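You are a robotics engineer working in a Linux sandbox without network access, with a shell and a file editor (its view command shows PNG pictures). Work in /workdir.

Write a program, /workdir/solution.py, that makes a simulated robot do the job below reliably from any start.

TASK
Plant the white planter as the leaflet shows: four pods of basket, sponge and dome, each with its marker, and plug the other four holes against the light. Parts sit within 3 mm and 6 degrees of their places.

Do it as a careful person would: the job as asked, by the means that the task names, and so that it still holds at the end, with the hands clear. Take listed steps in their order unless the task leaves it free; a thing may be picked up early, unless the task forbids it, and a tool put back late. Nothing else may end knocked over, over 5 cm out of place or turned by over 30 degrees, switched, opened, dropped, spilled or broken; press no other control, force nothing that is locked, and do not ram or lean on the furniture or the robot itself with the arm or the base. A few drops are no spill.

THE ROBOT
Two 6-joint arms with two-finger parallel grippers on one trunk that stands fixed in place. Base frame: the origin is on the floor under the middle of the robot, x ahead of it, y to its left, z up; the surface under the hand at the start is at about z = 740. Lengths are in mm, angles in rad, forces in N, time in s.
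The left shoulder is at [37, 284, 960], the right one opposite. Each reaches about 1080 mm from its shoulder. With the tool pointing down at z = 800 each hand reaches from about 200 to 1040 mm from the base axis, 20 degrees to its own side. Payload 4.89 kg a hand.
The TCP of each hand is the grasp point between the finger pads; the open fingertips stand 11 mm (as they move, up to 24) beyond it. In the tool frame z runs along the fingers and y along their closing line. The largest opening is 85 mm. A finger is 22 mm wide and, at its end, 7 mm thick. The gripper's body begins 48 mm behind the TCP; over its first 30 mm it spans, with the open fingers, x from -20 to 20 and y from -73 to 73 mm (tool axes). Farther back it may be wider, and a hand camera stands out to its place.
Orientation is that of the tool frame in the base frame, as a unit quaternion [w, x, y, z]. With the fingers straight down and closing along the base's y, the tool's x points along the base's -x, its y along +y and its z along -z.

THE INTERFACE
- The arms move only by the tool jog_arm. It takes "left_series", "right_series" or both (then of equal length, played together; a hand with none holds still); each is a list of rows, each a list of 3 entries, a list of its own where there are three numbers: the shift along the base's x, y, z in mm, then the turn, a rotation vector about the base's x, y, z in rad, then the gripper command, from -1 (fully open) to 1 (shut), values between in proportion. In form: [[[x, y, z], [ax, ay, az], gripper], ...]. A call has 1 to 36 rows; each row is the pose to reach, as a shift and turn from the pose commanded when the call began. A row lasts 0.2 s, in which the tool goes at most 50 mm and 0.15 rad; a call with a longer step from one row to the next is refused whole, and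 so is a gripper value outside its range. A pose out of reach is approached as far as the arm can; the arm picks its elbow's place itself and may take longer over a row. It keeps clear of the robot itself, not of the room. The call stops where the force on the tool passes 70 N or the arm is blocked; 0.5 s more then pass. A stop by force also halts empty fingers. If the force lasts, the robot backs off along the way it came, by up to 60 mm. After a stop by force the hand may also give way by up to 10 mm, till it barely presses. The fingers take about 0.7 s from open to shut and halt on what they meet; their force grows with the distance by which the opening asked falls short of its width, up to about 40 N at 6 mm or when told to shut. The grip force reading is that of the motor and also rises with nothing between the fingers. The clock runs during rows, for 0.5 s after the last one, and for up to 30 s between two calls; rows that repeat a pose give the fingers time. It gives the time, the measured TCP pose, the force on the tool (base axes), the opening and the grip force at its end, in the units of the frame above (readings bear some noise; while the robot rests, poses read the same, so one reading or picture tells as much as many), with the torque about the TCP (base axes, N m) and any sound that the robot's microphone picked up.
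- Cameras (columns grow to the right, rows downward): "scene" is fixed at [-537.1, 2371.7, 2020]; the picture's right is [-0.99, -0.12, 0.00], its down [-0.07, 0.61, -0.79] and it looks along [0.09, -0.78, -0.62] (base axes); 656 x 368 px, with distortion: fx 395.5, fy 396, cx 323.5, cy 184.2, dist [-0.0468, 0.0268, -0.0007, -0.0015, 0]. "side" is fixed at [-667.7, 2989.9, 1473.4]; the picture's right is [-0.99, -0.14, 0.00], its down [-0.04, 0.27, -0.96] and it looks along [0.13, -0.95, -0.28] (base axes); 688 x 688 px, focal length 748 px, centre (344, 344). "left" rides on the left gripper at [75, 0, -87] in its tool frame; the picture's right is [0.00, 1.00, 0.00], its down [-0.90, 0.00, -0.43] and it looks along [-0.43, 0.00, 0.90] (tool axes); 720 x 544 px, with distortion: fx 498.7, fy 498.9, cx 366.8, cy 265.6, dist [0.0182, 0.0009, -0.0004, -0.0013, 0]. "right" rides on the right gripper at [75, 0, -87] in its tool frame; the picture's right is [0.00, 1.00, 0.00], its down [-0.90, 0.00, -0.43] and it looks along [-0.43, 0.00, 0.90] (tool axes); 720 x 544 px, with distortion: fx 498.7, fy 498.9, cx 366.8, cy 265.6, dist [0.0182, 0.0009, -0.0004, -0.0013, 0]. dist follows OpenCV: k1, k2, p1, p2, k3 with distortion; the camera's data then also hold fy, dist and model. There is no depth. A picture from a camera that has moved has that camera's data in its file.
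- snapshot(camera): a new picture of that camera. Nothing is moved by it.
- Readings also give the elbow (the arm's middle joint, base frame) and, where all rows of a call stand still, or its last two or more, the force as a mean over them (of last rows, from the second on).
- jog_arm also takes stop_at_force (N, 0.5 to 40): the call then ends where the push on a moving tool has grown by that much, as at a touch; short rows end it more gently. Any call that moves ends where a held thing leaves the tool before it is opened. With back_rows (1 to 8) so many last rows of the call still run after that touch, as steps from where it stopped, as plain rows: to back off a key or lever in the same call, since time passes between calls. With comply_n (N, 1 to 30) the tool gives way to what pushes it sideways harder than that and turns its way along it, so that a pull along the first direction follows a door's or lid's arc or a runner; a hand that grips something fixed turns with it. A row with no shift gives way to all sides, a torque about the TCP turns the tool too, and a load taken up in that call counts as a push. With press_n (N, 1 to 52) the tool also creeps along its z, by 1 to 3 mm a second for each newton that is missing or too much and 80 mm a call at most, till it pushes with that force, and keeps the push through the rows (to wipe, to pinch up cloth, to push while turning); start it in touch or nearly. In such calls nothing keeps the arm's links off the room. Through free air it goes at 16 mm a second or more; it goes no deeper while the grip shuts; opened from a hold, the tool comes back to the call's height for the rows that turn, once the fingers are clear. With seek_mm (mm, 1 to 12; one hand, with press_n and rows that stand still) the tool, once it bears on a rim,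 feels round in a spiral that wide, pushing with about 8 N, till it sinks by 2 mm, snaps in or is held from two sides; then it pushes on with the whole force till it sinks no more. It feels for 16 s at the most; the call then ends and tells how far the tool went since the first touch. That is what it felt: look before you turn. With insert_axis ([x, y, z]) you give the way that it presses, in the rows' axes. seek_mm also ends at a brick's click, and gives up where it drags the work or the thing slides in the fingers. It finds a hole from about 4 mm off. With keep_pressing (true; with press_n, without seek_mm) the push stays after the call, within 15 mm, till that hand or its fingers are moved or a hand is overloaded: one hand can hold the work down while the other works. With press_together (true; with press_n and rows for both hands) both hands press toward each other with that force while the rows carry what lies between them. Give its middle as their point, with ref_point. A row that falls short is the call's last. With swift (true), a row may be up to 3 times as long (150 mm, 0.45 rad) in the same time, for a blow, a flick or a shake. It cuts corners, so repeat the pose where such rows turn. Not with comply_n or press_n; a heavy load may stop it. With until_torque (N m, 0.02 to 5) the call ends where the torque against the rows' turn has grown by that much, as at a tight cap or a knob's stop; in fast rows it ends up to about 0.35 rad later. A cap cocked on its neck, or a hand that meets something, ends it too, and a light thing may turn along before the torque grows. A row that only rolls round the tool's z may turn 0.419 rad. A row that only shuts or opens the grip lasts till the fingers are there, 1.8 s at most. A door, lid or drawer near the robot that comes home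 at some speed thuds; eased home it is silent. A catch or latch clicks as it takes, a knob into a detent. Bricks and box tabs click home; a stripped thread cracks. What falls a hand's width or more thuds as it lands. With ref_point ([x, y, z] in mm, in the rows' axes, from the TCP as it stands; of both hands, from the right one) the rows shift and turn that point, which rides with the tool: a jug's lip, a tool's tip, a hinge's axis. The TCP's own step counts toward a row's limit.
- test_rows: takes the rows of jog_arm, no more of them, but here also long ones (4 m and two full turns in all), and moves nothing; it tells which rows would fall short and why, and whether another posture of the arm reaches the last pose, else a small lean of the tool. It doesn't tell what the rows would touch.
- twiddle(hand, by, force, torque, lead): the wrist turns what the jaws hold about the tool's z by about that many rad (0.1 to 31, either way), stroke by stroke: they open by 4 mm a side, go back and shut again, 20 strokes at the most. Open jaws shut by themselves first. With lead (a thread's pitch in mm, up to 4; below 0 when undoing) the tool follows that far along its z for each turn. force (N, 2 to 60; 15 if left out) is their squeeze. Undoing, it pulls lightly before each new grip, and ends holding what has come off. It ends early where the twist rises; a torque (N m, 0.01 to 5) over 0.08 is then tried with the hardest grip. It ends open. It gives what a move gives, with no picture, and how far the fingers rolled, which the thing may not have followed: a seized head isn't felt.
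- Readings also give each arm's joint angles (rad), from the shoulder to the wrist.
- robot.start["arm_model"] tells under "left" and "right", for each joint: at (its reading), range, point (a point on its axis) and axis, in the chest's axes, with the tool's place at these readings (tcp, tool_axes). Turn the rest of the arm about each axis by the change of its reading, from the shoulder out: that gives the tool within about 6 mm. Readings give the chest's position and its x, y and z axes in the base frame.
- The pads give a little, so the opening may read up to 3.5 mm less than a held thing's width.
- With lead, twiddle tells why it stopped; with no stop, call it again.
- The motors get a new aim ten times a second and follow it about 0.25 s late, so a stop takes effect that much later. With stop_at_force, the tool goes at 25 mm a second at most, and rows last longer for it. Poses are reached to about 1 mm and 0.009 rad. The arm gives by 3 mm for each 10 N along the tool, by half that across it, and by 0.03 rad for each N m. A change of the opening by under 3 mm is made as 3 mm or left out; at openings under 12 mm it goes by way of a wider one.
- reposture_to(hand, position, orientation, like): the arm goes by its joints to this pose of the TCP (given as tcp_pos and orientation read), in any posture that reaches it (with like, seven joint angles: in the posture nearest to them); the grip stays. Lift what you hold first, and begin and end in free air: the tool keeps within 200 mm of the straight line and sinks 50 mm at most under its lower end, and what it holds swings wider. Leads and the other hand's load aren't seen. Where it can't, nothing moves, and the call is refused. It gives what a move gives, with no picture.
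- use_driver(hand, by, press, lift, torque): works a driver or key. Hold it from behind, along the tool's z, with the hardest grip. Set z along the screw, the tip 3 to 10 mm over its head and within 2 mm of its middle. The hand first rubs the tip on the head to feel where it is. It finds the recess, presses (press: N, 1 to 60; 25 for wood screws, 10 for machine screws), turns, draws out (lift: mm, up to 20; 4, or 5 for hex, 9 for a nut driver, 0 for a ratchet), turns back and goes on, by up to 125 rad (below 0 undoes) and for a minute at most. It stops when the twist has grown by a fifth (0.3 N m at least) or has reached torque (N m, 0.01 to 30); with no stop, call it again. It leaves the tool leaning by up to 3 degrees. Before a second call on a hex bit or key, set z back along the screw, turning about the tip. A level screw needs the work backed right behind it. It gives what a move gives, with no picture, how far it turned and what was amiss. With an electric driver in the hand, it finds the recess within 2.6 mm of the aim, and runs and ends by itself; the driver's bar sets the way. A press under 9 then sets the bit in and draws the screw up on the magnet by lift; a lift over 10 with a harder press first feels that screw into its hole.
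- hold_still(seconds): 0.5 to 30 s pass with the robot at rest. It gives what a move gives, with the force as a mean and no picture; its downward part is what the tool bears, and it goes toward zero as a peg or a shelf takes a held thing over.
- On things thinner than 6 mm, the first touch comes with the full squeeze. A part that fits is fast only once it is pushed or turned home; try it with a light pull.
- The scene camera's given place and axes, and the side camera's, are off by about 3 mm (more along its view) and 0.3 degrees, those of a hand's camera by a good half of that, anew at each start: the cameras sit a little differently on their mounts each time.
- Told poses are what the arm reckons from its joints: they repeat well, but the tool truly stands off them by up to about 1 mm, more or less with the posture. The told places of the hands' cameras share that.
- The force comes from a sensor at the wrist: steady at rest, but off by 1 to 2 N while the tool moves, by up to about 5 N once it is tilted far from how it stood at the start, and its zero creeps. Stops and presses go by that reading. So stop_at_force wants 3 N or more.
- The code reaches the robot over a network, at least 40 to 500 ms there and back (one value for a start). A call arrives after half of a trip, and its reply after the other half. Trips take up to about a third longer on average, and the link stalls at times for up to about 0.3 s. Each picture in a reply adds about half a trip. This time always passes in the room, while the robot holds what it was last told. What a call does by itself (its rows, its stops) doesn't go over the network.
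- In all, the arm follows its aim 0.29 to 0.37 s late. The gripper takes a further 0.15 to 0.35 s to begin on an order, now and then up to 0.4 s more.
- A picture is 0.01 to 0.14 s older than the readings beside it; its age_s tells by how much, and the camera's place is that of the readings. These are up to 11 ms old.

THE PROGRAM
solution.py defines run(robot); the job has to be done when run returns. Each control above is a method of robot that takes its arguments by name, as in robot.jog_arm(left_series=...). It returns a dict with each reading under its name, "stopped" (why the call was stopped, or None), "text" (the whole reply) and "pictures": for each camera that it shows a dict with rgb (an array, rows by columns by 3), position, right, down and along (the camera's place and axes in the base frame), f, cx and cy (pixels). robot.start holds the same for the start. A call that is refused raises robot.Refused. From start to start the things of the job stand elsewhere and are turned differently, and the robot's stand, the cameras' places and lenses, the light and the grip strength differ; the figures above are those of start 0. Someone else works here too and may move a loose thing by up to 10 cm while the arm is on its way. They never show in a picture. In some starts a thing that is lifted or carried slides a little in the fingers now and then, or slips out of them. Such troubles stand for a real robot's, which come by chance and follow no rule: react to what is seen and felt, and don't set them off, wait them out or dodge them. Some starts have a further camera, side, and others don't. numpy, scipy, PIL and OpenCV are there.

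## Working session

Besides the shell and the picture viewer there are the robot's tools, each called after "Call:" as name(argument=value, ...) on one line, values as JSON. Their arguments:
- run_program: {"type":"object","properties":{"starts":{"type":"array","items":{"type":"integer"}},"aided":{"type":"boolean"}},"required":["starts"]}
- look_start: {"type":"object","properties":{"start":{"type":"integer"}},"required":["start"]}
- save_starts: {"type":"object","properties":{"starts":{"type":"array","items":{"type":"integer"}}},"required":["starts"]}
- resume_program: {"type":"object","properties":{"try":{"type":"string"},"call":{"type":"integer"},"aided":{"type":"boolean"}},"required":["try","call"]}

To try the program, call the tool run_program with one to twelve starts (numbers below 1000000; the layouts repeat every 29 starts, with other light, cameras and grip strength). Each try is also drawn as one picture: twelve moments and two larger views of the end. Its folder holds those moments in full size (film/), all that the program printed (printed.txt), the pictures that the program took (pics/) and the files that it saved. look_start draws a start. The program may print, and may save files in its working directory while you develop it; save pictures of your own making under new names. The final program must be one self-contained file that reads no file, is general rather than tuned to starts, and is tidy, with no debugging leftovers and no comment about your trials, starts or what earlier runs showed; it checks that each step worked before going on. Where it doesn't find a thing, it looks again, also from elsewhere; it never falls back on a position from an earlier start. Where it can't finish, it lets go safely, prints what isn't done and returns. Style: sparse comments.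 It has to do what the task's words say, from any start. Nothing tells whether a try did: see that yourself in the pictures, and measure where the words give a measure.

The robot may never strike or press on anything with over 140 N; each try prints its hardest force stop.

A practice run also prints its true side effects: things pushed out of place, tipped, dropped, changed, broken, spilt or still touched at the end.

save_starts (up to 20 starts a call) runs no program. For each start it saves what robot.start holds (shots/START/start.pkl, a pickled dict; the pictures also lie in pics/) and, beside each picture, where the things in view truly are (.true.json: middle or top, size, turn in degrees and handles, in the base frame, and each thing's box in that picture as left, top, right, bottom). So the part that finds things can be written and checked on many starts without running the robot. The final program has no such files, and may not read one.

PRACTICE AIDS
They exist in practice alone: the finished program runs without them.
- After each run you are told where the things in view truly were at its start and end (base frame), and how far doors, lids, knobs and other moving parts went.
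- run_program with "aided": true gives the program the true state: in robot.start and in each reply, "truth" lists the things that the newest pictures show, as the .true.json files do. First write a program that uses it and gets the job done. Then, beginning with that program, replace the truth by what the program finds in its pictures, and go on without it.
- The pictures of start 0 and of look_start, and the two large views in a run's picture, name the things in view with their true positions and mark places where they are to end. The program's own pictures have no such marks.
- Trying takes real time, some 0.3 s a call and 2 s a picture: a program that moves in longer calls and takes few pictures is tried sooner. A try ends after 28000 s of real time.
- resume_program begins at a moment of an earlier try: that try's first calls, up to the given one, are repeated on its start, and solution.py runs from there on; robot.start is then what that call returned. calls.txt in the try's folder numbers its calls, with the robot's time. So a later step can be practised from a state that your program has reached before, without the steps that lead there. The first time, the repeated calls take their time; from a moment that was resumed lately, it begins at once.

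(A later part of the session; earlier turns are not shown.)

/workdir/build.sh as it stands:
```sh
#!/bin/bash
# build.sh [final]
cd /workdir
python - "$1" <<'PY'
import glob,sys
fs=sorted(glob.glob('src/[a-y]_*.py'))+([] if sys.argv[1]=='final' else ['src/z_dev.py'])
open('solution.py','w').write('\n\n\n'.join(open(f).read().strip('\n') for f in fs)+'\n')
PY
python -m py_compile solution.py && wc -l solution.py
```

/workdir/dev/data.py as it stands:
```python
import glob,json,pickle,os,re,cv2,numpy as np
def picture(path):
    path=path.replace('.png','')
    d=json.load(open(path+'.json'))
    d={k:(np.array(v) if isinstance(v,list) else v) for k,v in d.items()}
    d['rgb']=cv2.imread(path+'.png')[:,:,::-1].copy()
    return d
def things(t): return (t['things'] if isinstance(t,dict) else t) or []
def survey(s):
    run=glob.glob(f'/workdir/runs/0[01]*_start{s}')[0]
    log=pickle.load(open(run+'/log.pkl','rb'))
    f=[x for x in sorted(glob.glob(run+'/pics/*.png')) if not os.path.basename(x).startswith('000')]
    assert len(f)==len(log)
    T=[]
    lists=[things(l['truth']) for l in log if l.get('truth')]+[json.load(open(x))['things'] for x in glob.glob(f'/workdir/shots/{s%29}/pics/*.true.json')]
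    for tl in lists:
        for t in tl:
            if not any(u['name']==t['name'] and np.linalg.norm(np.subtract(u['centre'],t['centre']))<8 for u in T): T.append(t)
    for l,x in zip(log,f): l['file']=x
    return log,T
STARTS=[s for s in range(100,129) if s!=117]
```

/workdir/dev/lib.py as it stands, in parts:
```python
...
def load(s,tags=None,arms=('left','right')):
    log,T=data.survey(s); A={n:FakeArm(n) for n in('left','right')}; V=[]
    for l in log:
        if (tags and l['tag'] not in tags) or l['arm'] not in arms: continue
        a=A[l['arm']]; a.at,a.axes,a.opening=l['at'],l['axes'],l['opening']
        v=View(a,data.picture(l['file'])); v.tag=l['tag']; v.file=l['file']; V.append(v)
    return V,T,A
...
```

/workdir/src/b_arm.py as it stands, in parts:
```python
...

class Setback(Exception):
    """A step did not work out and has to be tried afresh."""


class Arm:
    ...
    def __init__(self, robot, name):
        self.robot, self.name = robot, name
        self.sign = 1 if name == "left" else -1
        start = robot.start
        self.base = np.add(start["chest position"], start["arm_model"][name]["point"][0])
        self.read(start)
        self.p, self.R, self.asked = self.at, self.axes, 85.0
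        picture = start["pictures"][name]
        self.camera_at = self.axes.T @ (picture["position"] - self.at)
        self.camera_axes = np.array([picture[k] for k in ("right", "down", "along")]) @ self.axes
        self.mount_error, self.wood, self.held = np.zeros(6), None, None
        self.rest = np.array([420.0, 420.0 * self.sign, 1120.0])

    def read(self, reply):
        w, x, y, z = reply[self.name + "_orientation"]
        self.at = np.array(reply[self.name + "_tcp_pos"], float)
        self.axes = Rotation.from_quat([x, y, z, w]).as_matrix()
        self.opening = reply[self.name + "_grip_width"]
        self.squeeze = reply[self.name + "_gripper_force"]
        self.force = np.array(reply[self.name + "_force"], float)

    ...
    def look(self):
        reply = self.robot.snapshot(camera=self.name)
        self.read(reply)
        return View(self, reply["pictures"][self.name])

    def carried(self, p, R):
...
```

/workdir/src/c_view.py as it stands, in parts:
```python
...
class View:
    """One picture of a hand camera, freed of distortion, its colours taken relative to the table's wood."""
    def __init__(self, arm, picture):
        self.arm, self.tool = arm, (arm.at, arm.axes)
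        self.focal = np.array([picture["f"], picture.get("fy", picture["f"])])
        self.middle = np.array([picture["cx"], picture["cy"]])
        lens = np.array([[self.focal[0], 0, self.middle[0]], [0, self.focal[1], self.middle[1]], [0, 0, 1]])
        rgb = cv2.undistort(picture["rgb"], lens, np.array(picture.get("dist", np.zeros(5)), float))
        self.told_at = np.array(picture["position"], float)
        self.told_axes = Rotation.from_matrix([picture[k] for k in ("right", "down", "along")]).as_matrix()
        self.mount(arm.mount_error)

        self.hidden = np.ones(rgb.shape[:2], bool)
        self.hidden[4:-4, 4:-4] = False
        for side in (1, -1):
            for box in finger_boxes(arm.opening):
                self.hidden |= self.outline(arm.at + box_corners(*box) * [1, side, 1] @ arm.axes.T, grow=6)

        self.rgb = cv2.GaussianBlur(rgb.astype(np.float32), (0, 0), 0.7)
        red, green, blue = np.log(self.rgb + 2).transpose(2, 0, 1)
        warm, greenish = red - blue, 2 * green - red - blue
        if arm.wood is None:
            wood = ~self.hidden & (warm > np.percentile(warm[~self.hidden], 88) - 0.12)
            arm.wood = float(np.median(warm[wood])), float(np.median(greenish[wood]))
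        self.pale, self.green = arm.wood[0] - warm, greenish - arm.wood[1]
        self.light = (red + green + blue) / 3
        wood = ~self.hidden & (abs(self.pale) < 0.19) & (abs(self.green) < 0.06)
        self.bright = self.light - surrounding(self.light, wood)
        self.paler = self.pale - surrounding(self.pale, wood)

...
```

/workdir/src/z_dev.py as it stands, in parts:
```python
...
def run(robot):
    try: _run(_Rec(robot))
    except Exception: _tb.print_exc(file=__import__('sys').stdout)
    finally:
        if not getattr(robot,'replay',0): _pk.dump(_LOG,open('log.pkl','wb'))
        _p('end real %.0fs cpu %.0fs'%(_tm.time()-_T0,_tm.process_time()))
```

```bash
cd /workdir && cat runs/013_start0/calls.txt; ls runs/013_start0/pics; cat runs/013_start0/pics/002_right.json; python - <<'E'
import pickle
L=pickle.load(open('runs/013_start0/log.pkl','rb'))
for n,k,o in L[1:]:
    print(n,{a:b for a,b in o.items() if a not in('truth',)})
E
```

```text
1 2.4 s jog_arm
2 2.5 s snapshot
000_left.json
000_left.png
000_right.json
000_right.png
000_scene.json
000_scene.png
000_side.json
000_side.png
002_right.json
002_right.png
{"position": [437.6, -280.4, 1337.6], "right": [-0.0013, 1.0, 0.001], "down": [0.974, 0.001, 0.2266], "along": [0.2266, 0.0012, -0.974], "f": 498.7, "cx": 366.8, "cy": 265.6, "fy": 498.9, "dist": [0.0182, 0.0009, -0.0004, -0.0013, 0], "model": "radial", "age_s": 0.025}Traceback (most recent call last):
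  File "<stdin>", line 2, in <module>
FileNotFoundError: [Errno 2] No such file or directory: 'runs/013_start0/log.pkl'
```

```bash
cd /workdir && ls runs/013_start0 runs/010_start102; cat runs/013_start0/printed.txt | tail -5; grep -n "pickle\|pkl" dev/e_survey.py dev/exbase.py dev/data.py
```

```text
runs/010_start102:
calls.txt
film
film.png
log.pkl
pics
printed.txt
solution.py

runs/013_start0:
calls.txt
film
film.png
pics
printed.txt
solution.py
  File "solution.py", line 95, in read
    w, x, y, z = reply[self.name + "_orientation"]
                 ~~~~~^^^^^^^^^^^^^^^^^^^^^^^^^^^^
KeyError: 'right_orientation'
[2 0] end real 1s cpu 1s
dev/e_survey.py:1:import pickle,time
dev/e_survey.py:29:    pickle.dump(log,open('log.pkl','wb'))
dev/exbase.py:1:import numpy as np, pickle
dev/data.py:1:import glob,json,pickle,os,re,cv2,numpy as np
dev/data.py:11:    log=pickle.load(open(run+'/log.pkl','rb'))
```

```bash
cd /workdir && python - <<'E'
import re
p='src/b_arm.py'; s=open(p).read()
s=s.replace('''        reply = self.robot.snapshot(camera=self.name)
        self.read(reply)
        return View(self, reply["pictures"][self.name])
''','''        picture = self.robot.snapshot(camera=self.name)["pictures"][self.name]
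        self.axes = camera_turn(picture).T @ self.camera_axes
        self.at = picture["position"] - self.axes @ self.camera_at
        return View(self, picture)
''')
s=s.replace('''np.array([picture[k] for k in ("right", "down", "along")]) @ self.axes''','camera_turn(picture) @ self.axes')
s=s.replace('''class Setback(Exception):''','''def camera_turn(picture):
    return Rotation.from_matrix([picture[k] for k in ("right", "down", "along")]).as_matrix()


class Setback(Exception):''')
open(p,'w').write(s)
p='src/c_view.py'; s=open(p).read()
s=s.replace('''Rotation.from_matrix([picture[k] for k in ("right", "down", "along")]).as_matrix()''','camera_turn(picture)')
open(p,'w').write(s)
p='src/z_dev.py'; s=open(p).read()
s=s.replace("if not getattr(robot,'replay',0):","if type(robot).__name__!='Replay':")
open(p,'w').write(s)
E
./build.sh; python - <<'E'
import pickle,numpy as np
from scipy.spatial.transform import Rotation as Rt
for s in (0,1,2,3):
    S=pickle.load(open(f'/workdir/shots/{s}/start.pkl','rb'))
    for n in('left','right'):
        w,x,y,z=S[n+'_orientation']; R=Rt.from_quat([x,y,z,w]).as_matrix(); P=S['pictures'][n]
        print(S[n+'_orientation'],(R.T@(np.array(P['position'])-S[n+'_tcp_pos'])).round(2),(np.array([P[k] for k in('right','down','along')])@R).round(4).tolist())
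E
```

```text
1494 solution.py
[0.0, 0.0, 1.0, 0.0] [ 75.1   0.4 -87.5] [[-0.0004, 1.0, 0.0], [-0.9026, -0.0003, -0.4304], [-0.4304, -0.0001, 0.9026]]
[0.0, 0.001, 1.0, 0.0] [ 74.4   -1.05 -88.2 ] [[0.0002, 1.0, 0.0006], [-0.9027, 0.0004, -0.4304], [-0.4304, -0.0004, 0.9027]]
[0.0, -0.001, 1.0, 0.0] [ 75.3   -0.15 -87.6 ] [[0.0003, 1.0, 0.0], [-0.9031, 0.0004, -0.4294], [-0.4294, 0.0001, 0.9031]]
[0.0, 0.0, 1.0, 0.0] [ 75.7   0.5 -88. ] [[0.0014, 1.0, 0.0002], [-0.9033, 0.0013, -0.4292], [-0.4292, 0.0004, 0.9033]]
[0.001, 0.0, 1.0, 0.0] [ 74.82   0.4  -87.85] [[0.0024, 1.0, -0.0002], [-0.903, 0.0021, -0.4298], [-0.4298, 0.0012, 0.903]]
[0.0, 0.0, 1.0, 0.0] [ 75.1  -0.9 -88.3] [[0.0017, 1.0, -0.0006], [-0.9025, 0.0013, -0.4306], [-0.4306, 0.0013, 0.9025]]
[0.0, 0.0, 1.0, 0.0] [ 75.2  -0.2 -87.9] [[0.0008, 1.0, -0.0013], [-0.9025, 0.0002, -0.4306], [-0.4306, 0.0016, 0.9025]]
[0.0, 0.0, 1.0, 0.0] [ 75.8   0.3 -88.2] [[0.0006, 1.0, -0.0014], [-0.9023, -0.0001, -0.4311], [-0.4311, 0.0015, 0.9023]]
```

Call:
run_program(starts=[0], aided=true)

```text
start 0: the program ran to its end; ended at 2903 s after 1252 calls; force stops 0; side effects: pl dome broken; picture: runs/014_start0/film.png
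truly, at the start (base frame, mm): white planter middle [622.0, -27.0, 787.0], turned -92.0 degrees; pod basket middle [514.0, 239.0, 773.0], turned -110.0 degrees; sown peat sponge middle [517.0, 385.0, 750.0], turned 177.0 degrees; pod dome middle [495.0, -172.0, 756.0], turned 31.0 degrees; hole plug middle [529.0, -290.0, 759.0], turned 65.0 degrees; basil marker middle [551.0, -384.0, 794.0], turned -90.0 degrees; pod basket middle [632.0, 217.0, 773.0], turned -109.0 degrees; sown peat sponge middle [690.0, 382.0, 750.0], turned -22.0 degrees; pod dome middle [602.0, -252.0, 765.0], turned 154.0 degrees; hole plug middle [623.0, -317.0, 759.0], turned -65.0 degrees; dill marker middle [623.0, -384.0, 794.0], turned -90.0 degrees; pod basket middle [702.0, 213.0, 773.0], turned -102.0 degrees; sown peat sponge middle [695.0, 326.0, 768.0], turned -90.0 degrees; pod dome middle [695.0, -244.0, 765.0], turned -90.0 degrees; hole plug middle [695.0, -317.0, 759.0], turned -40.0 degrees; thyme marker middle [695.0, -384.0, 794.0], turned -90.0 degrees
truly, at the end (base frame, mm): white planter middle [622.0, -27.0, 787.0], turned -92.0 degrees; pod basket middle [595.0, 93.0, 810.0], turned -124.0 degrees; sown peat sponge middle [650.0, -126.0, 807.0], turned 17.0 degrees; pod dome middle [589.0, -50.0, 844.0], turned 74.0 degrees; hole plug middle [796.0, -1.0, 750.0], turned 0.0 degrees; basil marker middle [590.0, -195.0, 746.0], turned 88.0 degrees; pod basket middle [589.0, -51.0, 810.0], turned -143.0 degrees; sown peat sponge middle [656.0, 19.0, 807.0], turned -153.0 degrees; pod dome middle [650.0, -126.0, 844.0], turned 121.0 degrees; hole plug middle [556.0, -301.0, 759.0], turned 0.0 degrees; dill marker middle [677.0, -299.0, 759.0], turned 180.0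 degrees; pod basket middle [655.0, 19.0, 810.0], turned -124.0 degrees; sown peat sponge middle [595.0, 93.0, 807.0], turned -107.0 degrees; pod dome middle [656.0, 18.0, 844.0], turned -48.0 degrees; thyme marker middle [630.0, -452.0, 744.0], turned -123.0 degrees; pod basket middle [650.0, -126.0, 810.0], turned 35.0 degrees
302 t0 m0.07) dome(752,-216 t0 m0.14) plug(528,-511 t0 m0.11)
[1154 0] examine mint m [768.3, -385.0, 794.0] t0 az0 m0.12 sunk  | true d[1.3, -1.0, 0.0] t0 y-90
[1154 0] plan c1.2 w3 open24 tool tilt 0 lean 0 twist 98 site 7 0.3s
Trying again: the mint marker is no longer where it was
[1167 0] scan right [ 659. -310.  -90.] dill(673,-301 t93 m0.52) mint(767,-385 t0 m0.21) plug(556,-302 t0 m0.07) dome(752,-216 t0 m0.14) plug(529,-511 t0 m0.11)
[1171 0] examine mint m [768.4, -385.2, 794.0] t0 az0 m0.11 sunk  | true d[1.4, -1.2, 0.0] t0 y-90
[1171 0] plan c1.1 w3 open24 tool tilt 0 lean 0 twist -82 site 7 0.1s
[1178 2710] took ask0.0 w2.7 f34.2 [-0.4  0.2 49.9]
[1181 0] held [-1.3 -0.8  2.7] rot3.0 m0.53  | true d[0.0, 0.3, -2.8] t0 y87
[1183 0] deck [ 0.26 -0.38  0.05] 87
[1185 2726]    stopped: stopped in row 6 (right hand): the force on the tool changed by as much as was asked; the 
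[1188 0] held [-1.6 -0.4  3.3] rot1.6 m0.52  | true d[0.3, 1.6, -6.8] t3 y87
[1190 0] deck [ 0.25 -0.52  0.07] 87
[1192 2740]    stopped: stopped in row 6 (right hand): the force on the tool changed by as much as was asked; the 
[1195 0] held [-0.6 -0.3  1.5] rot0.2 m0.52  | true d[1.0, 2.3, -7.6] t5 y88
[1197 0] deck [ 0.52 -0.53  0.07] 85
[1199 2753]    stopped: stopped in row 7 (right hand): the force on the tool changed by as much as was asked; the 
Trying again: the mint marker did not go into its hole
[1203 2766]    stopped: stopped in row 10 (right hand): the force on the tool changed by as much as was asked; the
[1203 2766] release mint m [650.3, -450.2, 769.8] t57 az150 m0.52 F [-1.7, 3.5, -1.5] w2.7
[1211 0] scan right [ 659. -309.  -90.] dill(673,-300 t81 m0.50) plug(556,-302 t0 m0.07) dome(752,-216 t0 m0.14) plug(529,-511 t0 m0.10)
Trying again: no loose mint marker is in sight
[1220 0] scan right [ 659. -309.  -90.] dill(674,-300 t81 m0.51) plug(556,-302 t0 m0.07) dome(752,-216 t0 m0.14) plug(528,-511 t0 m0.11)
Trying again: no loose mint marker is in sight
[1229 0] scan right [ 658. -309.  -90.] plug(556,-302 t0 m0.07) dome(752,-216 t0 m0.14) plug(528,-511 t0 m0.11)
Trying again: no loose mint marker is in sight
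[1238 0] scan right [ 659. -309.  -90.] dill(674,-300 t84 m0.50) plug(556,-302 t0 m0.08) dome(752,-216 t0 m0.14) plug(528,-511 t0 m0.11)
Trying again: no loose mint marker is in sight
[1247 0] scan right [ 658. -309.  -90.] dill(671,-300 t82 m0.58) plug(556,-302 t0 m0.07) dome(752,-216 t0 m0.14) plug(528,-511 t0 m0.11)
[1252 2903] end real 1448s cpu 471s
```

```bash
cd /workdir && head -230 runs/014_start0/printed.txt | cut -c1-190
```

```text
[16 0] calibrate [623.1 -27.7 267.4] [ 2.1 -0.4  0.9] dict_values([0, 3, 4, 7])
[23 0] scan right [ 659. -311.  -90.] basi(551,-385 t0 m0.22) dill(623,-386 t0 m0.33) thym(695,-385 t0 m0.18) mint(766,-386 t0 m0.24) plug(623,-319 t0 m0.09) plug(767,-319 t0 m0.13) plug(695
[30 0] calibrate [622.5 -26.5 267.4] [ 0.1 -1.   0.8] dict_values([0, 3, 4, 7])
[37 0] scan left [658. 285. -90.] bask(631,217 t0 m0.06) bask(787,215 t0 m0.08) bask(513,239 t0 m0.09) bask(702,212 t0 m0.07) spon(694,325 t0 m0.22) spon(690,382 t80 m0.15) spon(771,354 t0 m
[41 0] examine basket [515.1, 239.6, 773.0] t0 az0 m0.13  | true d[1.1, 0.6, 0.0] t0 y-110
[41 0] plan c0.6 w41.5 open56 tool tilt 0 lean 0 twist 6 site 0 1.2s
[48 120] took ask36.0 w40.5 f21.1 [ 0.1  0.1 36.9]
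[50 0] held [-1.3  0.2  4.1] rot0.9 m0.10  | true d[2.6, -0.3, -3.6] t0 y-128
[52 0] deck [-0.04 -0.14 -0.04] 77
[54 131] release basket [595.9, 93.5, 816.2] t0 az136 m0.10 F [-0.2, 0.2, 0.4] w40.5
[60 0] examine basket [633.1, 216.8, 773.0] t0 az0 m0.12  | true d[1.1, -0.2, 0.0] t0 y-109
[60 0] plan c0.6 w41.5 open56 tool tilt 0 lean 0 twist 7 site 4 0.6s
[67 158] took ask36.0 w39.9 f19.5 [ 0.  -0.  36.4]
[69 0] held [-0.5  0.2  1.4] rot0.7 m0.04  | true d[0.8, -0.2, -1.6] t0 y-140
[71 0] deck [ 0.1   0.1  -0.02] 127
[73 171] release basket [589.6, -49.6, 819.1] t0 az-78 m0.04 F [-0.3, 0.8, 0.8] w39.9
[79 0] examine basket [703.1, 212.6, 773.0] t0 az0 m0.09  | true d[1.1, -0.4, 0.0] t0 y-102
[79 0] plan c0.6 w41.5 open56 tool tilt 0 lean 0 twist 6 site 3 0.3s
[86 198] took ask36.0 w40.8 f22.9 [ 0.3 -0.1 36. ]
[88 0] held [-0.7  0.4  1.9] rot1.1 m0.12  | true d[1.8, -0.9, -1.5] t0 y-120
[90 0] deck [-0.03  0.26  0.  ] 154
[92 210] release basket [657.0, 18.9, 820.3] t0 az141 m0.12 F [-0.4, 0.1, 0.1] w40.8
[98 0] examine basket [788.1, 215.5, 773.0] t0 az0 m0.12  | true d[193.1, 122.5, -37.0] t0 y-124
[98 0] plan c0.6 w41.5 open56 tool tilt 0 lean 0 twist 5 site 7 0.2s
[105 237] took ask36.0 w41.1 f26.1 [-0.6  0.  36.3]
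[107 0] held [-0.   0.4  1.2] rot0.6 m0.03  | true d[154.1, 123.1, 33.6] t0 y-124
[109 0] deck [0.31 0.31 0.02] 109
[111 250] release basket [649.3, -124.7, 819.6] t0 az152 m0.03 F [0.5, -0.1, 0.0] w41.1
[121 0] examine sponge [695.2, 326.1, 768.0] t0 az0 m0.20 sunk  | true d[0.2, 0.1, 0.0] t0 y-90
[121 0] plan c1.1 w23.5 open38 tool tilt 0 lean 0 twist -4 site 0 2.3s
[128 288] took ask20.0 w22.5 f8.2 [ 0.3  0.  29.5]
[130 0] held [-0.7  0.4 -1. ] rot0.3 m0.16  | true d[0.4, -0.1, 1.2] t0 y-107
[132 0] deck [ 0.11 -0.14 -0.01] 59
[134 299] release sponge [596.2, 93.2, 831.6] t0 az64 m0.16 F [0.1, 0.0, 0.1] w22.5
[140 0] examine sponge [771.4, 355.0, 768.0] t0 az0 m0.19  | true d[81.4, -27.0, 18.0] t84 y-22
[140 0] plan c1.1 w23.5 open38 tool tilt 0 lean 0 twist -6 site 4 1.5s
[146 325]    stopped: stopped in row 2 (left hand): the held thing left the tool; the commanded pose is now the 
[147 328] took ask20.0 w22.5 f6.6 [-0.5 -0.  29.9]
[149 0] held [-0.1  0.2 -0.2] rot0.4 m0.07  | true d[97.1, 101.8, 38.5] t0 y-107
[151 0] deck [0.73 0.19 0.06] 95
[153 339] release sponge [590.1, -49.7, 830.5] t0 az165 m0.07 F [-0.3, 0.0, 0.0] w22.5
[159 0] examine sponge [690.4, 381.8, 751.0] t86 az72 m0.11  | true d[0.4, -0.2, 1.0] t84 y-22
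[159 0] plan c4.7 w23.5 open38 tool tilt 46 lean 40 twist 39 site 3 1.6s
[166 369] took ask20.0 w22.5 f9.3 [ 3.7  0.  31.2]
[169 0] held [-0.4  0.6  0.8] rot2.3 m0.08  | true d[0.4, 0.4, 0.7] t2 y-153
[171 0] deck [ 0.15  0.24 -0.03] 57
[173 384] release sponge [656.7, 18.8, 833.8] t0 az71 m0.08 F [2.0, 1.1, -2.1] w22.5
[179 0] examine sponge [517.4, 384.7, 750.6] t82 az92 m0.08  | true d[0.4, -0.3, 0.6] t84 y177
[179 0] plan c4.4 w23.5 open38 tool tilt 42 lean 40 twist 49 site 7 1.7s
[187 416] took ask20.0 w22.8 f8.6 [ 4.1  0.  29.4]
[190 0] held [-0.1  0.4  0.9] rot0.5 m0.05  | true d[0.9, -0.5, -0.1] t2 y16
[192 0] deck [0.51 0.01 0.03] 38
[194 433] release sponge [650.3, -125.0, 835.5] t0 az75 m0.05 F [1.5, 0.8, -1.4] w22.8
[205 0] examine dome [495.6, -173.3, 756.0] t0 az0 m0.08  | true d[0.6, -1.3, 0.0] t0 y31
[205 0] plan c0.2 w33 open48 tool tilt 0 lean 0 twist -29 site 4 1.1s
[214 473] took ask31.3 w32.7 f3.7 [-0.4  0.  18.6]
[216 0] held [ 0.6 -0.6 -1. ] rot1.5 m0.19  | true d[0.8, -0.3, 1.4] t0 y74
[218 0] deck [ 0.91 -0.52  0.03] 77
[220 485] release dome [590.9, -50.3, 844.9] t0 az-91 m0.19 F [0.3, -0.4, 1.3] w32.7
[227 0] examine dome [602.6, -252.7, 765.0] t0 az0 m0.13  | true d[0.6, -0.7, 0.0] t0 y154
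[227 0] plan c0.3 w33 open48 tool tilt 0 lean 0 twist 42 site 7 0.3s
[236 518] took ask31.3 w32.4 f5.1 [-0.2 -0.  17.8]
[238 0] held [-0.8 -0.3 -1. ] rot1.8 m0.17  | true d[1.0, -0.1, 0.9] t0 y121
[240 0] deck [ 0.52 -0.48  0.01] 94
[242 529] release dome [650.9, -126.2, 844.6] t0 az-83 m0.17 F [0.7, -0.4, 1.2] w32.4
[248 0] examine dome [695.5, -244.7, 765.0] t0 az0 m0.15  | true d[0.5, -0.7, 0.0] t0 y-90
[248 0] plan c0.2 w33 open48 tool tilt 0 lean 0 twist -19 site 3 0.3s
[258 564] took ask31.3 w32.4 f3.2 [-0.1 -0.  17.6]
[260 0] held [-0.  -0.4 -0.2] rot0.8 m0.19  | true d[0.5, -0.5, 0.1] t0 y-48
[262 0] deck [ 0.19 -0.25  0.02] 89
[264 574] release dome [657.2, 18.6, 844.5] t0 az-77 m0.19 F [0.3, -0.1, -0.3] w32.4
[270 0] examine dome [752.7, -212.7, 765.0] t0 az0 m0.14  | true d[0.7, -0.7, 0.0] t0 y-13
[270 0] plan c0.2 w33 open48 tool tilt 0 lean 0 twist -6 site 0 0.2s
[278 603]    stopped: stopped in row 2 (right hand): the held thing left the tool; the commanded pose is now the
[278 603]    heard:  crack
Trying again: the dome was not gripped
[286 0] scan right [ 659. -311.  -90.] basi(551,-385 t0 m0.20) dill(623,-386 t0 m0.29) thym(695,-385 t0 m0.16) mint(767,-385 t0 m0.22) plug(529,-291 t0 m0.07) plug(623,-318 t0 m0.09) plug(69
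[290 0] examine dome [753.2, -213.4, 765.0] t0 az0 m0.18  | true d[1.2, -0.4, 0.0] t0 y-13
[290 0] plan c0.2 w33 open48 tool tilt 0 lean 0 twist -6 site 0 0.4s
Trying again: the dome was not gripped
[306 0] scan right [ 659. -311.  -90.] basi(551,-385 t0 m0.20) dill(623,-386 t0 m0.30) thym(695,-385 t0 m0.16) mint(767,-385 t0 m0.22) plug(623,-318 t0 m0.09) plug(529,-291 t0 m0.07) plug(69
[310 0] examine dome [753.0, -213.5, 765.0] t0 az0 m0.18  | true d[1.0, -0.5, 0.0] t0 y-13
[310 0] plan c0.2 w33 open48 tool tilt 0 lean 0 twist -6 site 0 0.2s
Trying again: the dome was not gripped
[326 0] scan right [ 660. -311.  -90.] basi(551,-385 t0 m0.21) dill(623,-385 t0 m0.28) thym(695,-385 t0 m0.16) mint(767,-385 t0 m0.22) plug(529,-291 t0 m0.07) plug(623,-318 t0 m0.09) plug(76
[330 0] examine dome [753.0, -214.2, 765.0] t0 az0 m0.18  | true d[1.0, -0.2, 0.0] t0 y-13
[330 0] plan c0.2 w33 open48 tool tilt 0 lean 0 twist -6 site 0 0.2s
Trying again: the dome was not gripped
[346 0] scan right [ 660. -311.  -90.] basi(551,-385 t0 m0.19) dill(623,-385 t0 m0.27) thym(695,-385 t0 m0.16) mint(767,-385 t0 m0.22) plug(623,-318 t0 m0.09) plug(529,-291 t0 m0.07) plug(76
[350 0] examine dome [752.9, -214.2, 765.0] t0 az0 m0.18  | true d[0.9, -0.2, 0.0] t0 y-13
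[350 0] plan c0.2 w33 open48 tool tilt 0 lean 0 twist -6 site 0 0.1s
Trying again: the dome was not gripped
[366 0] scan right [ 659. -311.  -90.] basi(551,-385 t0 m0.20) dill(623,-385 t0 m0.27) thym(695,-385 t0 m0.16) mint(767,-385 t0 m0.22) plug(529,-291 t0 m0.07) plug(623,-318 t0 m0.09) plug(76
[370 0] examine dome [753.1, -214.1, 765.0] t0 az0 m0.18  | true d[1.1, -0.1, 0.0] t0 y-13
[370 0] plan c0.2 w33 open48 tool tilt 0 lean 0 twist -6 site 0 0.3s
Trying again: the dome was not gripped
[386 0] scan right [ 659. -311.  -90.] basi(550,-385 t1 m0.23) dill(623,-385 t0 m0.28) thym(695,-385 t0 m0.15) mint(767,-385 t0 m0.22) plug(623,-318 t0 m0.09) plug(529,-291 t0 m0.07) plug(76
[390 0] examine dome [753.0, -214.5, 765.0] t0 az0 m0.18  | true d[1.0, -0.5, 0.0] t0 y-13
[390 0] plan c0.2 w33 open48 tool tilt 0 lean 0 twist -6 site 0 0.2s
Trying again: the dome was not gripped
[406 0] scan right [ 659. -311.  -90.] basi(551,-385 t0 m0.18) dill(623,-386 t0 m0.28) thym(695,-385 t0 m0.15) mint(767,-386 t0 m0.22) plug(623,-318 t0 m0.09) plug(529,-291 t0 m0.07) plug(76
[410 0] examine dome [753.0, -214.5, 765.0] t0 az0 m0.18  | true d[1.0, -0.5, 0.0] t0 y-13
[410 0] plan c0.2 w33 open48 tool tilt 0 lean 0 twist -6 site 0 0.2s
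Trying again: the dome was not gripped
[426 0] scan right [ 659. -311.  -90.] basi(551,-385 t0 m0.19) dill(623,-386 t0 m0.27) thym(695,-385 t0 m0.16) mint(767,-385 t0 m0.22) plug(529,-291 t0 m0.07) plug(623,-318 t0 m0.09) plug(69
[430 0] examine dome [752.9, -214.6, 765.0] t0 az0 m0.18  | true d[0.9, -0.6, 0.0] t0 y-13
[430 0] plan c0.2 w33 open48 tool tilt 0 lean 0 twist -6 site 0 0.4s
Trying again: the dome was not gripped
[446 0] scan right [ 659. -311.  -90.] basi(551,-385 t0 m0.20) dill(623,-386 t0 m0.29) thym(695,-385 t0 m0.16) mint(767,-385 t0 m0.22) plug(623,-318 t0 m0.09) plug(529,-291 t0 m0.07) plug(76
[450 0] examine dome [753.0, -214.5, 765.0] t0 az0 m0.18  | true d[1.0, -0.5, 0.0] t0 y-13
[450 0] plan c0.2 w33 open48 tool tilt 0 lean 0 twist -6 site 0 0.3s
Trying again: the dome was not gripped
[466 0] scan right [ 659. -311.  -90.] basi(551,-385 t0 m0.20) dill(623,-385 t0 m0.27) thym(695,-385 t0 m0.16) mint(767,-385 t0 m0.22) plug(623,-318 t0 m0.09) plug(529,-291 t0 m0.07) plug(69
[470 0] examine dome [753.0, -215.8, 765.0] t0 az0 m0.18  | true d[1.0, -0.8, 0.0] t0 y-13
[470 0] plan c0.2 w33 open48 tool tilt 0 lean 0 twist -6 site 0 0.1s
Trying again: the dome was not gripped
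[486 0] scan right [ 659. -311.  -90.] basi(551,-385 t0 m0.20) dill(623,-385 t0 m0.26) thym(695,-385 t0 m0.15) mint(767,-385 t0 m0.22) plug(623,-318 t0 m0.09) plug(529,-291 t0 m0.07) plug(69
[490 0] examine dome [752.8, -215.8, 765.0] t0 az0 m0.18  | true d[0.8, -0.8, 0.0] t0 y-13
[490 0] plan c0.2 w33 open48 tool tilt 0 lean 0 twist -6 site 0 0.2s
Trying again: the dome was not gripped
[506 0] scan right [ 659. -311.  -90.] basi(551,-385 t0 m0.19) dill(623,-386 t0 m0.29) thym(695,-385 t0 m0.15) mint(767,-385 t0 m0.22) plug(623,-318 t0 m0.09) plug(529,-291 t0 m0.06) plug(69
[514 0] examine plug [530.4, -291.2, 760.1] t6 az-45 m0.08  | true d[1.4, -1.2, 1.1] t0 y65
[514 0] plan c0.8 w3 open24 tool tilt 6 lean 0 twist 68 site 1 0.6s
[522 1150] took ask0.0 w2.4 f34.2 [-0.5 -0.  26.9]
[524 0] held [-3.3  0.3 -1.8] rot1.1 m0.33  | true d[-1.0, 1.6, 1.7] t2 y88
[526 0] deck [-0.34 -0.47  0.03] 70
[528 1162]    stopped: stopped in row 6 (right hand): the force on the tool changed by as much as was asked; the 
[531 0] held [-1.1  0.3 -1.4] rot0.7 m0.98  | true d[-0.8, 3.1, 3.4] t3 y88
[533 0] deck [-0.33 -0.53  0.06] 68
[535 1172]    stopped: stopped in row 5 (right hand): the force on the tool changed by as much as was asked; the 
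[538 0] held [-0.2  0.3 -0.6] rot0.6 m1.00  | true d[-0.9, 3.2, 4.0] t4 y88
[540 1184]    stopped: stopped in row 10 (right hand): the force on the tool changed by as much as was asked; the
[540 1184] release plug [800.2, -0.0, 754.3] t1 az165 m1.00 F [0.1, 0.4, 0.3] w2.4
[546 0] examine plug [624.2, -318.4, 759.9] t7 az-76 m0.15  | true d[1.2, -1.4, 0.9] t0 y-65
[546 0] plan c0.7 w3 open24 tool tilt 7 lean 0 twist -53 site 1 0.1s
[553 1214] took ask0.0 w2.4 f34.4 [ 0.3 -0.  25.7]
[556 0] held [-2.3  0.7 -3.4] rot0.1 m0.84  | true d[-1.0, 2.4, 4.2] t7 y88
[558 1227]    stopped: stopped in row 9 (right hand): the force on the tool changed by as much as was asked; the 
[558 1227] release plug [560.4, -299.8, 764.8] t0 az109 m0.84 F [0.2, 0.4, 0.9] w2.4
[564 0] examine plug [696.4, -318.0, 760.4] t6 az-40 m0.12  | true d[1.4, -1.0, 1.4] t0 y-40
[564 0] plan c1.7 w3 open24 tool tilt 4 lean 10 twist -30 site 1 0.4s
[571 1255] took ask0.0 w2.4 f33.8 [ 0.6 -0.  28.6]
[574 0] held [-2.   0.5 -2.2] rot1.1 m0.52  | true d[-1.3, 0.7, 3.4] t7 y87
[576 0] deck [-0.36 -0.28  0.01] 71
[578 1269]    stopped: stopped in row 5 (right hand): the force on the tool changed by as much as was asked; the 
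[581 0] held [ 0.2 -0.2  1.3] rot1.8 m0.29  | true d[-0.9, 1.0, 2.7] t5 y88
[583 0] deck [-0.4  -0.17  0.02] 65
[585 1279]    stopped: stopped in row 8 (right hand): the force on the tool changed by as much as was asked; the 
[585 1279] release plug [659.9, 92.1, 838.5] t0 az161 m0.29 F [0.0, -0.2, 0.8] w2.4
[591 0] examine plug [768.7, -317.9, 760.3] t6 az-26 m0.10  | true d[1.7, -0.9, 1.3] t0 y-15
[591 0] plan c3.1 w3 open24 tool tilt 24 lean 30 twist -10 site 2 0.6s
[598 1310] took ask0.0 w2.4 f34.0 [11.1  0.  26.2]
[600 0] held [-2.4  0.2 -1. ] rot1.2 m0.41  | true d[-0.8, 0.8, 3.4] t6 y88
[602 0] deck [-0.2  -0.43 -0.01] 56
[604 1324]    stopped: stopped in row 7 (right hand): the force on the tool changed by as much as was asked; the 
[607 0] held [ 0.2 -0.5  1. ] rot0.6 m0.32  | true d[-0.3, 1.3, 2.4] t7 y88
[609 0] deck [-0.41 -0.36  0.02] 54
[611 1334]    stopped: stopped in row 6 (right hand): the force on the tool changed by as much as was asked; the 
[614 0] held [ 1.8 -0.2  1.6] rot0.6 m0.26  | true d[0.8, 1.2, 2.6] t8 y88
[616 0] deck [-0.24 -0.39  0.  ] 56
[618 1344]    stopped: stopped in row 8 (right hand): the force on the tool changed by as much as was asked; the 
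Trying again: the plug did not go into its hole
[622 1358]    stopped: stopped in row 10 (right hand): the force on the tool changed by as much as was asked; the
[622 1358] release plug [531.0, -510.0, 754.3] t1 az-129 m0.26 F [-0.2, 0.6, -1.6] w2.4
[630 0] scan right [ 659. -311.  -90.] basi(551,-385 t0 m0.22) dill(623,-386 t0 m0.30) thym(695,-385 t0 m0.16) mint(767,-385 t0 m0.22) plug(556,-302 t0 m0.08) dome(752,-216 t0 m0.14) plug(53
[635 0] examine plug [532.0, -509.6, 750.0] t0 az0 m0.10  | true d[1.0, -1.6, 0.0] t0 y-59
[635 0] plan c3.4 w3 open24 tool tilt 30 lean 30 twist -44 site 2 0.9s
[642 1404] took ask0.0 w2.4 f34.0 [11.1  0.  26.3]
Trying again: there is no free way for the arm
[644 1409] release plug [530.1, -510.2, 750.7] t2 az137 m0.00 F [-0.8, 0.9, -1.9] w2.4
[652 0] scan right [ 659. -311.  -90.] basi(551,-385 t1 m0.21) dill(623,-385 t0 m0.28) thym(695,-385 t0 m0.16) mint(767,-385 t0 m0.22) plug(556,-301 t0 m0.07) dome(752,-216 t0 m0.13) plug(52
[657 0] examine plug [529.2, -509.1, 750.9] t5 az-106 m0.07  | true d[0.2, -2.1, 0.9] t0 y-60
[657 0] plan c3.3 w3 open24 tool tilt 26 lean 30 twist -45 site 2 1.1s
[664 1456] took ask0.0 w2.4 f33.8 [11.3  0.  27.1]
Trying again: there is no free way for the arm
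[666 1460] release plug [530.1, -510.2, 752.0] t2 az120 m0.00 F [-0.7, 0.9, -1.0] w2.4
[674 0] scan right [ 660. -311.  -90.] basi(551,-385 t0 m0.20) dill(623,-385 t0 m0.26) thym(695,-385 t0 m0.16) mint(767,-385 t0 m0.22) plug(556,-302 t0 m0.07) dome(752,-216 t0 m0.14) plug(52
[679 0] examine plug [530.0, -510.7, 750.0] t0 az0 m0.09  | true d[1.0, -1.7, 0.0] t0 y-60
[679 0] plan c3.4 w3 open24 tool tilt 30 lean 30 twist -44 site 2 1.1s
[686 1509]    stopped: stopped in row 9 (right hand): the held thing left the tool; the commanded pose is now the
Trying again: the plug slipped out of the fingers
[686 1509] release plug [530.6, -511.3, 795.6] t0 az-96 m0.00 F [-0.3, 0.6, -3.5] w0.0
[694 0] scan right [ 659. -311.  -90.] basi(551,-385 t0 m0.21) dill(623,-386 t0 m0.28) thym(695,-385 t0 m0.17) mint(767,-385 t0 m0.21) plug(556,-302 t0 m0.08) dome(752,-216 t0 m0.14) plug(52
[699 0] examine plug [530.4, -511.4, 750.0] t0 az0 m0.09  | true d[0.4, -2.4, 0.0] t0 y-64
[699 0] plan c3.4 w3 open24 tool tilt 30 lean 30 twist -48 site 2 0.6s
[706 1556] took ask0.0 w2.4 f34.2 [11.  -0.  26.4]
Trying again: there is no free way for the arm
[708 1561] release plug [530.1, -509.6, 751.2] t2 az111 m0.00 F [0.2, 1.0, -3.3] w2.4
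[716 0] scan right [ 659. -311.  -90.] basi(551,-385 t0 m0.20) dill(623,-385 t0 m0.28) thym(695,-385 t0 m0.17) mint(767,-385 t0 m0.22) plug(556,-302 t0 m0.08) dome(752,-216 t0 m0.14) plug(52
[721 0] examine plug [529.1, -509.0, 750.0] t0 az0 m0.09  | true d[1.1, -2.0, 0.0] t0 y-60
[721 0] plan c3.4 w3 open24 tool tilt 30 lean 30 twist -44 site 2 0.9s
[728 1610] took ask0.0 w2.4 f33.4 [11.3 -0.  26.2]
Trying again: there is no free way for the arm
[730 1614] release plug [529.7, -510.0, 751.8] t2 az116 m0.00 F [0.1, 0.8, -2.5] w2.4
[738 0] scan right [ 659. -311.  -90.] basi(551,-385 t0 m0.20) dill(623,-385 t0 m0.27) thym(695,-385 t0 m0.15) mint(767,-385 t0 m0.21) plug(556,-302 t0 m0.08) dome(752,-216 t0 m0.13) plug(52
[743 0] examine plug [528.9, -508.5, 750.5] t6 az-107 m0.07  | true d[0.9, -1.5, 0.5] t0 y-60
[743 0] plan c3.3 w3 open24 tool tilt 26 lean 30 twist -45 site 2 0.8s
[750 1661] took ask0.0 w2.4 f34.5 [10.6 -0.  26.9]
Trying again: there is no free way for the arm
[752 1666]    stopped: stopped in row 10 (right hand): the force on the tool changed by as much as was asked; the
[752 1666] release plug [530.2, -509.5, 751.9] t2 az127 m0.00 F [-0.3, 1.1, -2.7] w2.4
[760 0] scan right [ 660. -311.  -90.] basi(551,-385 t0 m0.20) dill(623,-386 t0 m0.30) thym(695,-385 t0 m0.17) mint(767,-385 t0 m0.22) plug(556,-302 t0 m0.08) dome(752,-216 t0 m0.14) plug(52
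[765 0] examine plug [530.2, -510.2, 750.0] t0 az0 m0.10  | true d[1.2, -2.2, 0.0] t0 y-60
[765 0] plan c3.4 w3 open24 tool tilt 30 lean 30 twist -44 site 2 0.9s
[772 1713] took ask0.0 w2.4 f34.0 [11.2  0.  26.4]
Trying again: there is no free way for the arm
[774 1718] release plug [530.5, -510.0, 750.7] t2 az132 m0.00 F [-0.7, 1.1, -2.7] w2.4
[782 0] scan right [ 659. -311.  -90.] basi(551,-385 t0 m0.20) dill(623,-386 t0 m0.28) thym(695,-385 t0 m0.14) mint(767,-385 t0 m0.21) plug(556,-302 t0 m0.07) dome(752,-216 t0 m0.14) plug(52
[787 0] examine plug [529.6, -509.3, 750.7] t6 az-99 m0.07  | true d[0.6, -1.3, 0.7] t0 y-60
[787 0] plan c3.3 w3 open24 tool tilt 25 lean 30 twist -45 site 2 1.1s
[794 1765]    stopped: stopped in row 10 (right hand): the held thing left the tool; the commanded pose is now th
Trying again: the plug slipped out of the fingers
[794 1765] release plug [530.0, -509.4, 798.4] t6 az-99 m0.00 F [-0.1, 1.1, -2.7] w0.0
[802 0] scan right [ 659. -311.  -90.] basi(551,-385 t0 m0.19) dill(623,-386 t0 m0.28) thym(695,-385 t0 m0.16) mint(767,-385 t0 m0.21) plug(556,-302 t0 m0.07) dome(752,-216 t0 m0.14) plug(53
[807 0] examine plug [535.6, -508.4, 751.2] t6 az-98 m0.09  | true d[0.6, -1.4, 1.2] t0 y-67
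[807 0] plan c3.3 w3 open24 tool tilt 24 lean 30 twist -55 site 2 1.1s
[814 1814] took ask0.0 w2.4 f34.0 [11.8 -0.  26.6]
Trying again: there is no free way for the arm
[816 1820]    stopped: stopped in row 10 (right hand): the force on the tool changed by as much as was asked; the
[816 1820] release plug [530.6, -510.5, 752.7] t2 az124 m0.00 F [-0.1, 1.4, -2.1] w2.4
[824 0] scan right [ 659. -311.  -90.] basi(551,-385 t0 m0.20) dill(623,-386 t0 m0.27) thym(695,-385 t0 m0.16) mint(767,-385 t0 m0.22) plug(556,-302 t0 m0.08) dome(752,-216 t0 m0.14) plug(52
[829 0] examine plug [530.3, -510.5, 750.8] t6 az-98 m0.07  | true d[0.3, -1.5, 0.8] t0 y-60
[829 0] plan c3.3 w3 open24 tool tilt 25 lean 30 twist -45 site 2 0.6s
[836 1864] took ask0.0 w2.4 f34.2 [11.5 -0.  26.4]
Trying again: there is no free way for the arm
[838 1870] release plug [530.2, -510.3, 751.9] t2 az118 m0.00 F [-0.4, 1.3, -1.0] w2.4
[846 0] scan right [ 660. -311.  -90.] basi(551,-385 t0 m0.19) dill(623,-385 t0 m0.29) thym(695,-385 t0 m0.16) mint(767,-385 t0 m0.22) plug(556,-302 t0 m0.08) dome(752,-216 t0 m0.14) plug(52
[851 0] examine plug [530.4, -510.9, 751.3] t6 az-102 m0.08  | true d[0.4, -0.9, 1.3] t0 y-60
[851 0] plan c3.3 w3 open24 tool tilt 25 lean 30 twist -46 site 2 1.0s
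[858 1919] took ask0.0 w2.4 f33.9 [11.3 -0.  26.8]
```

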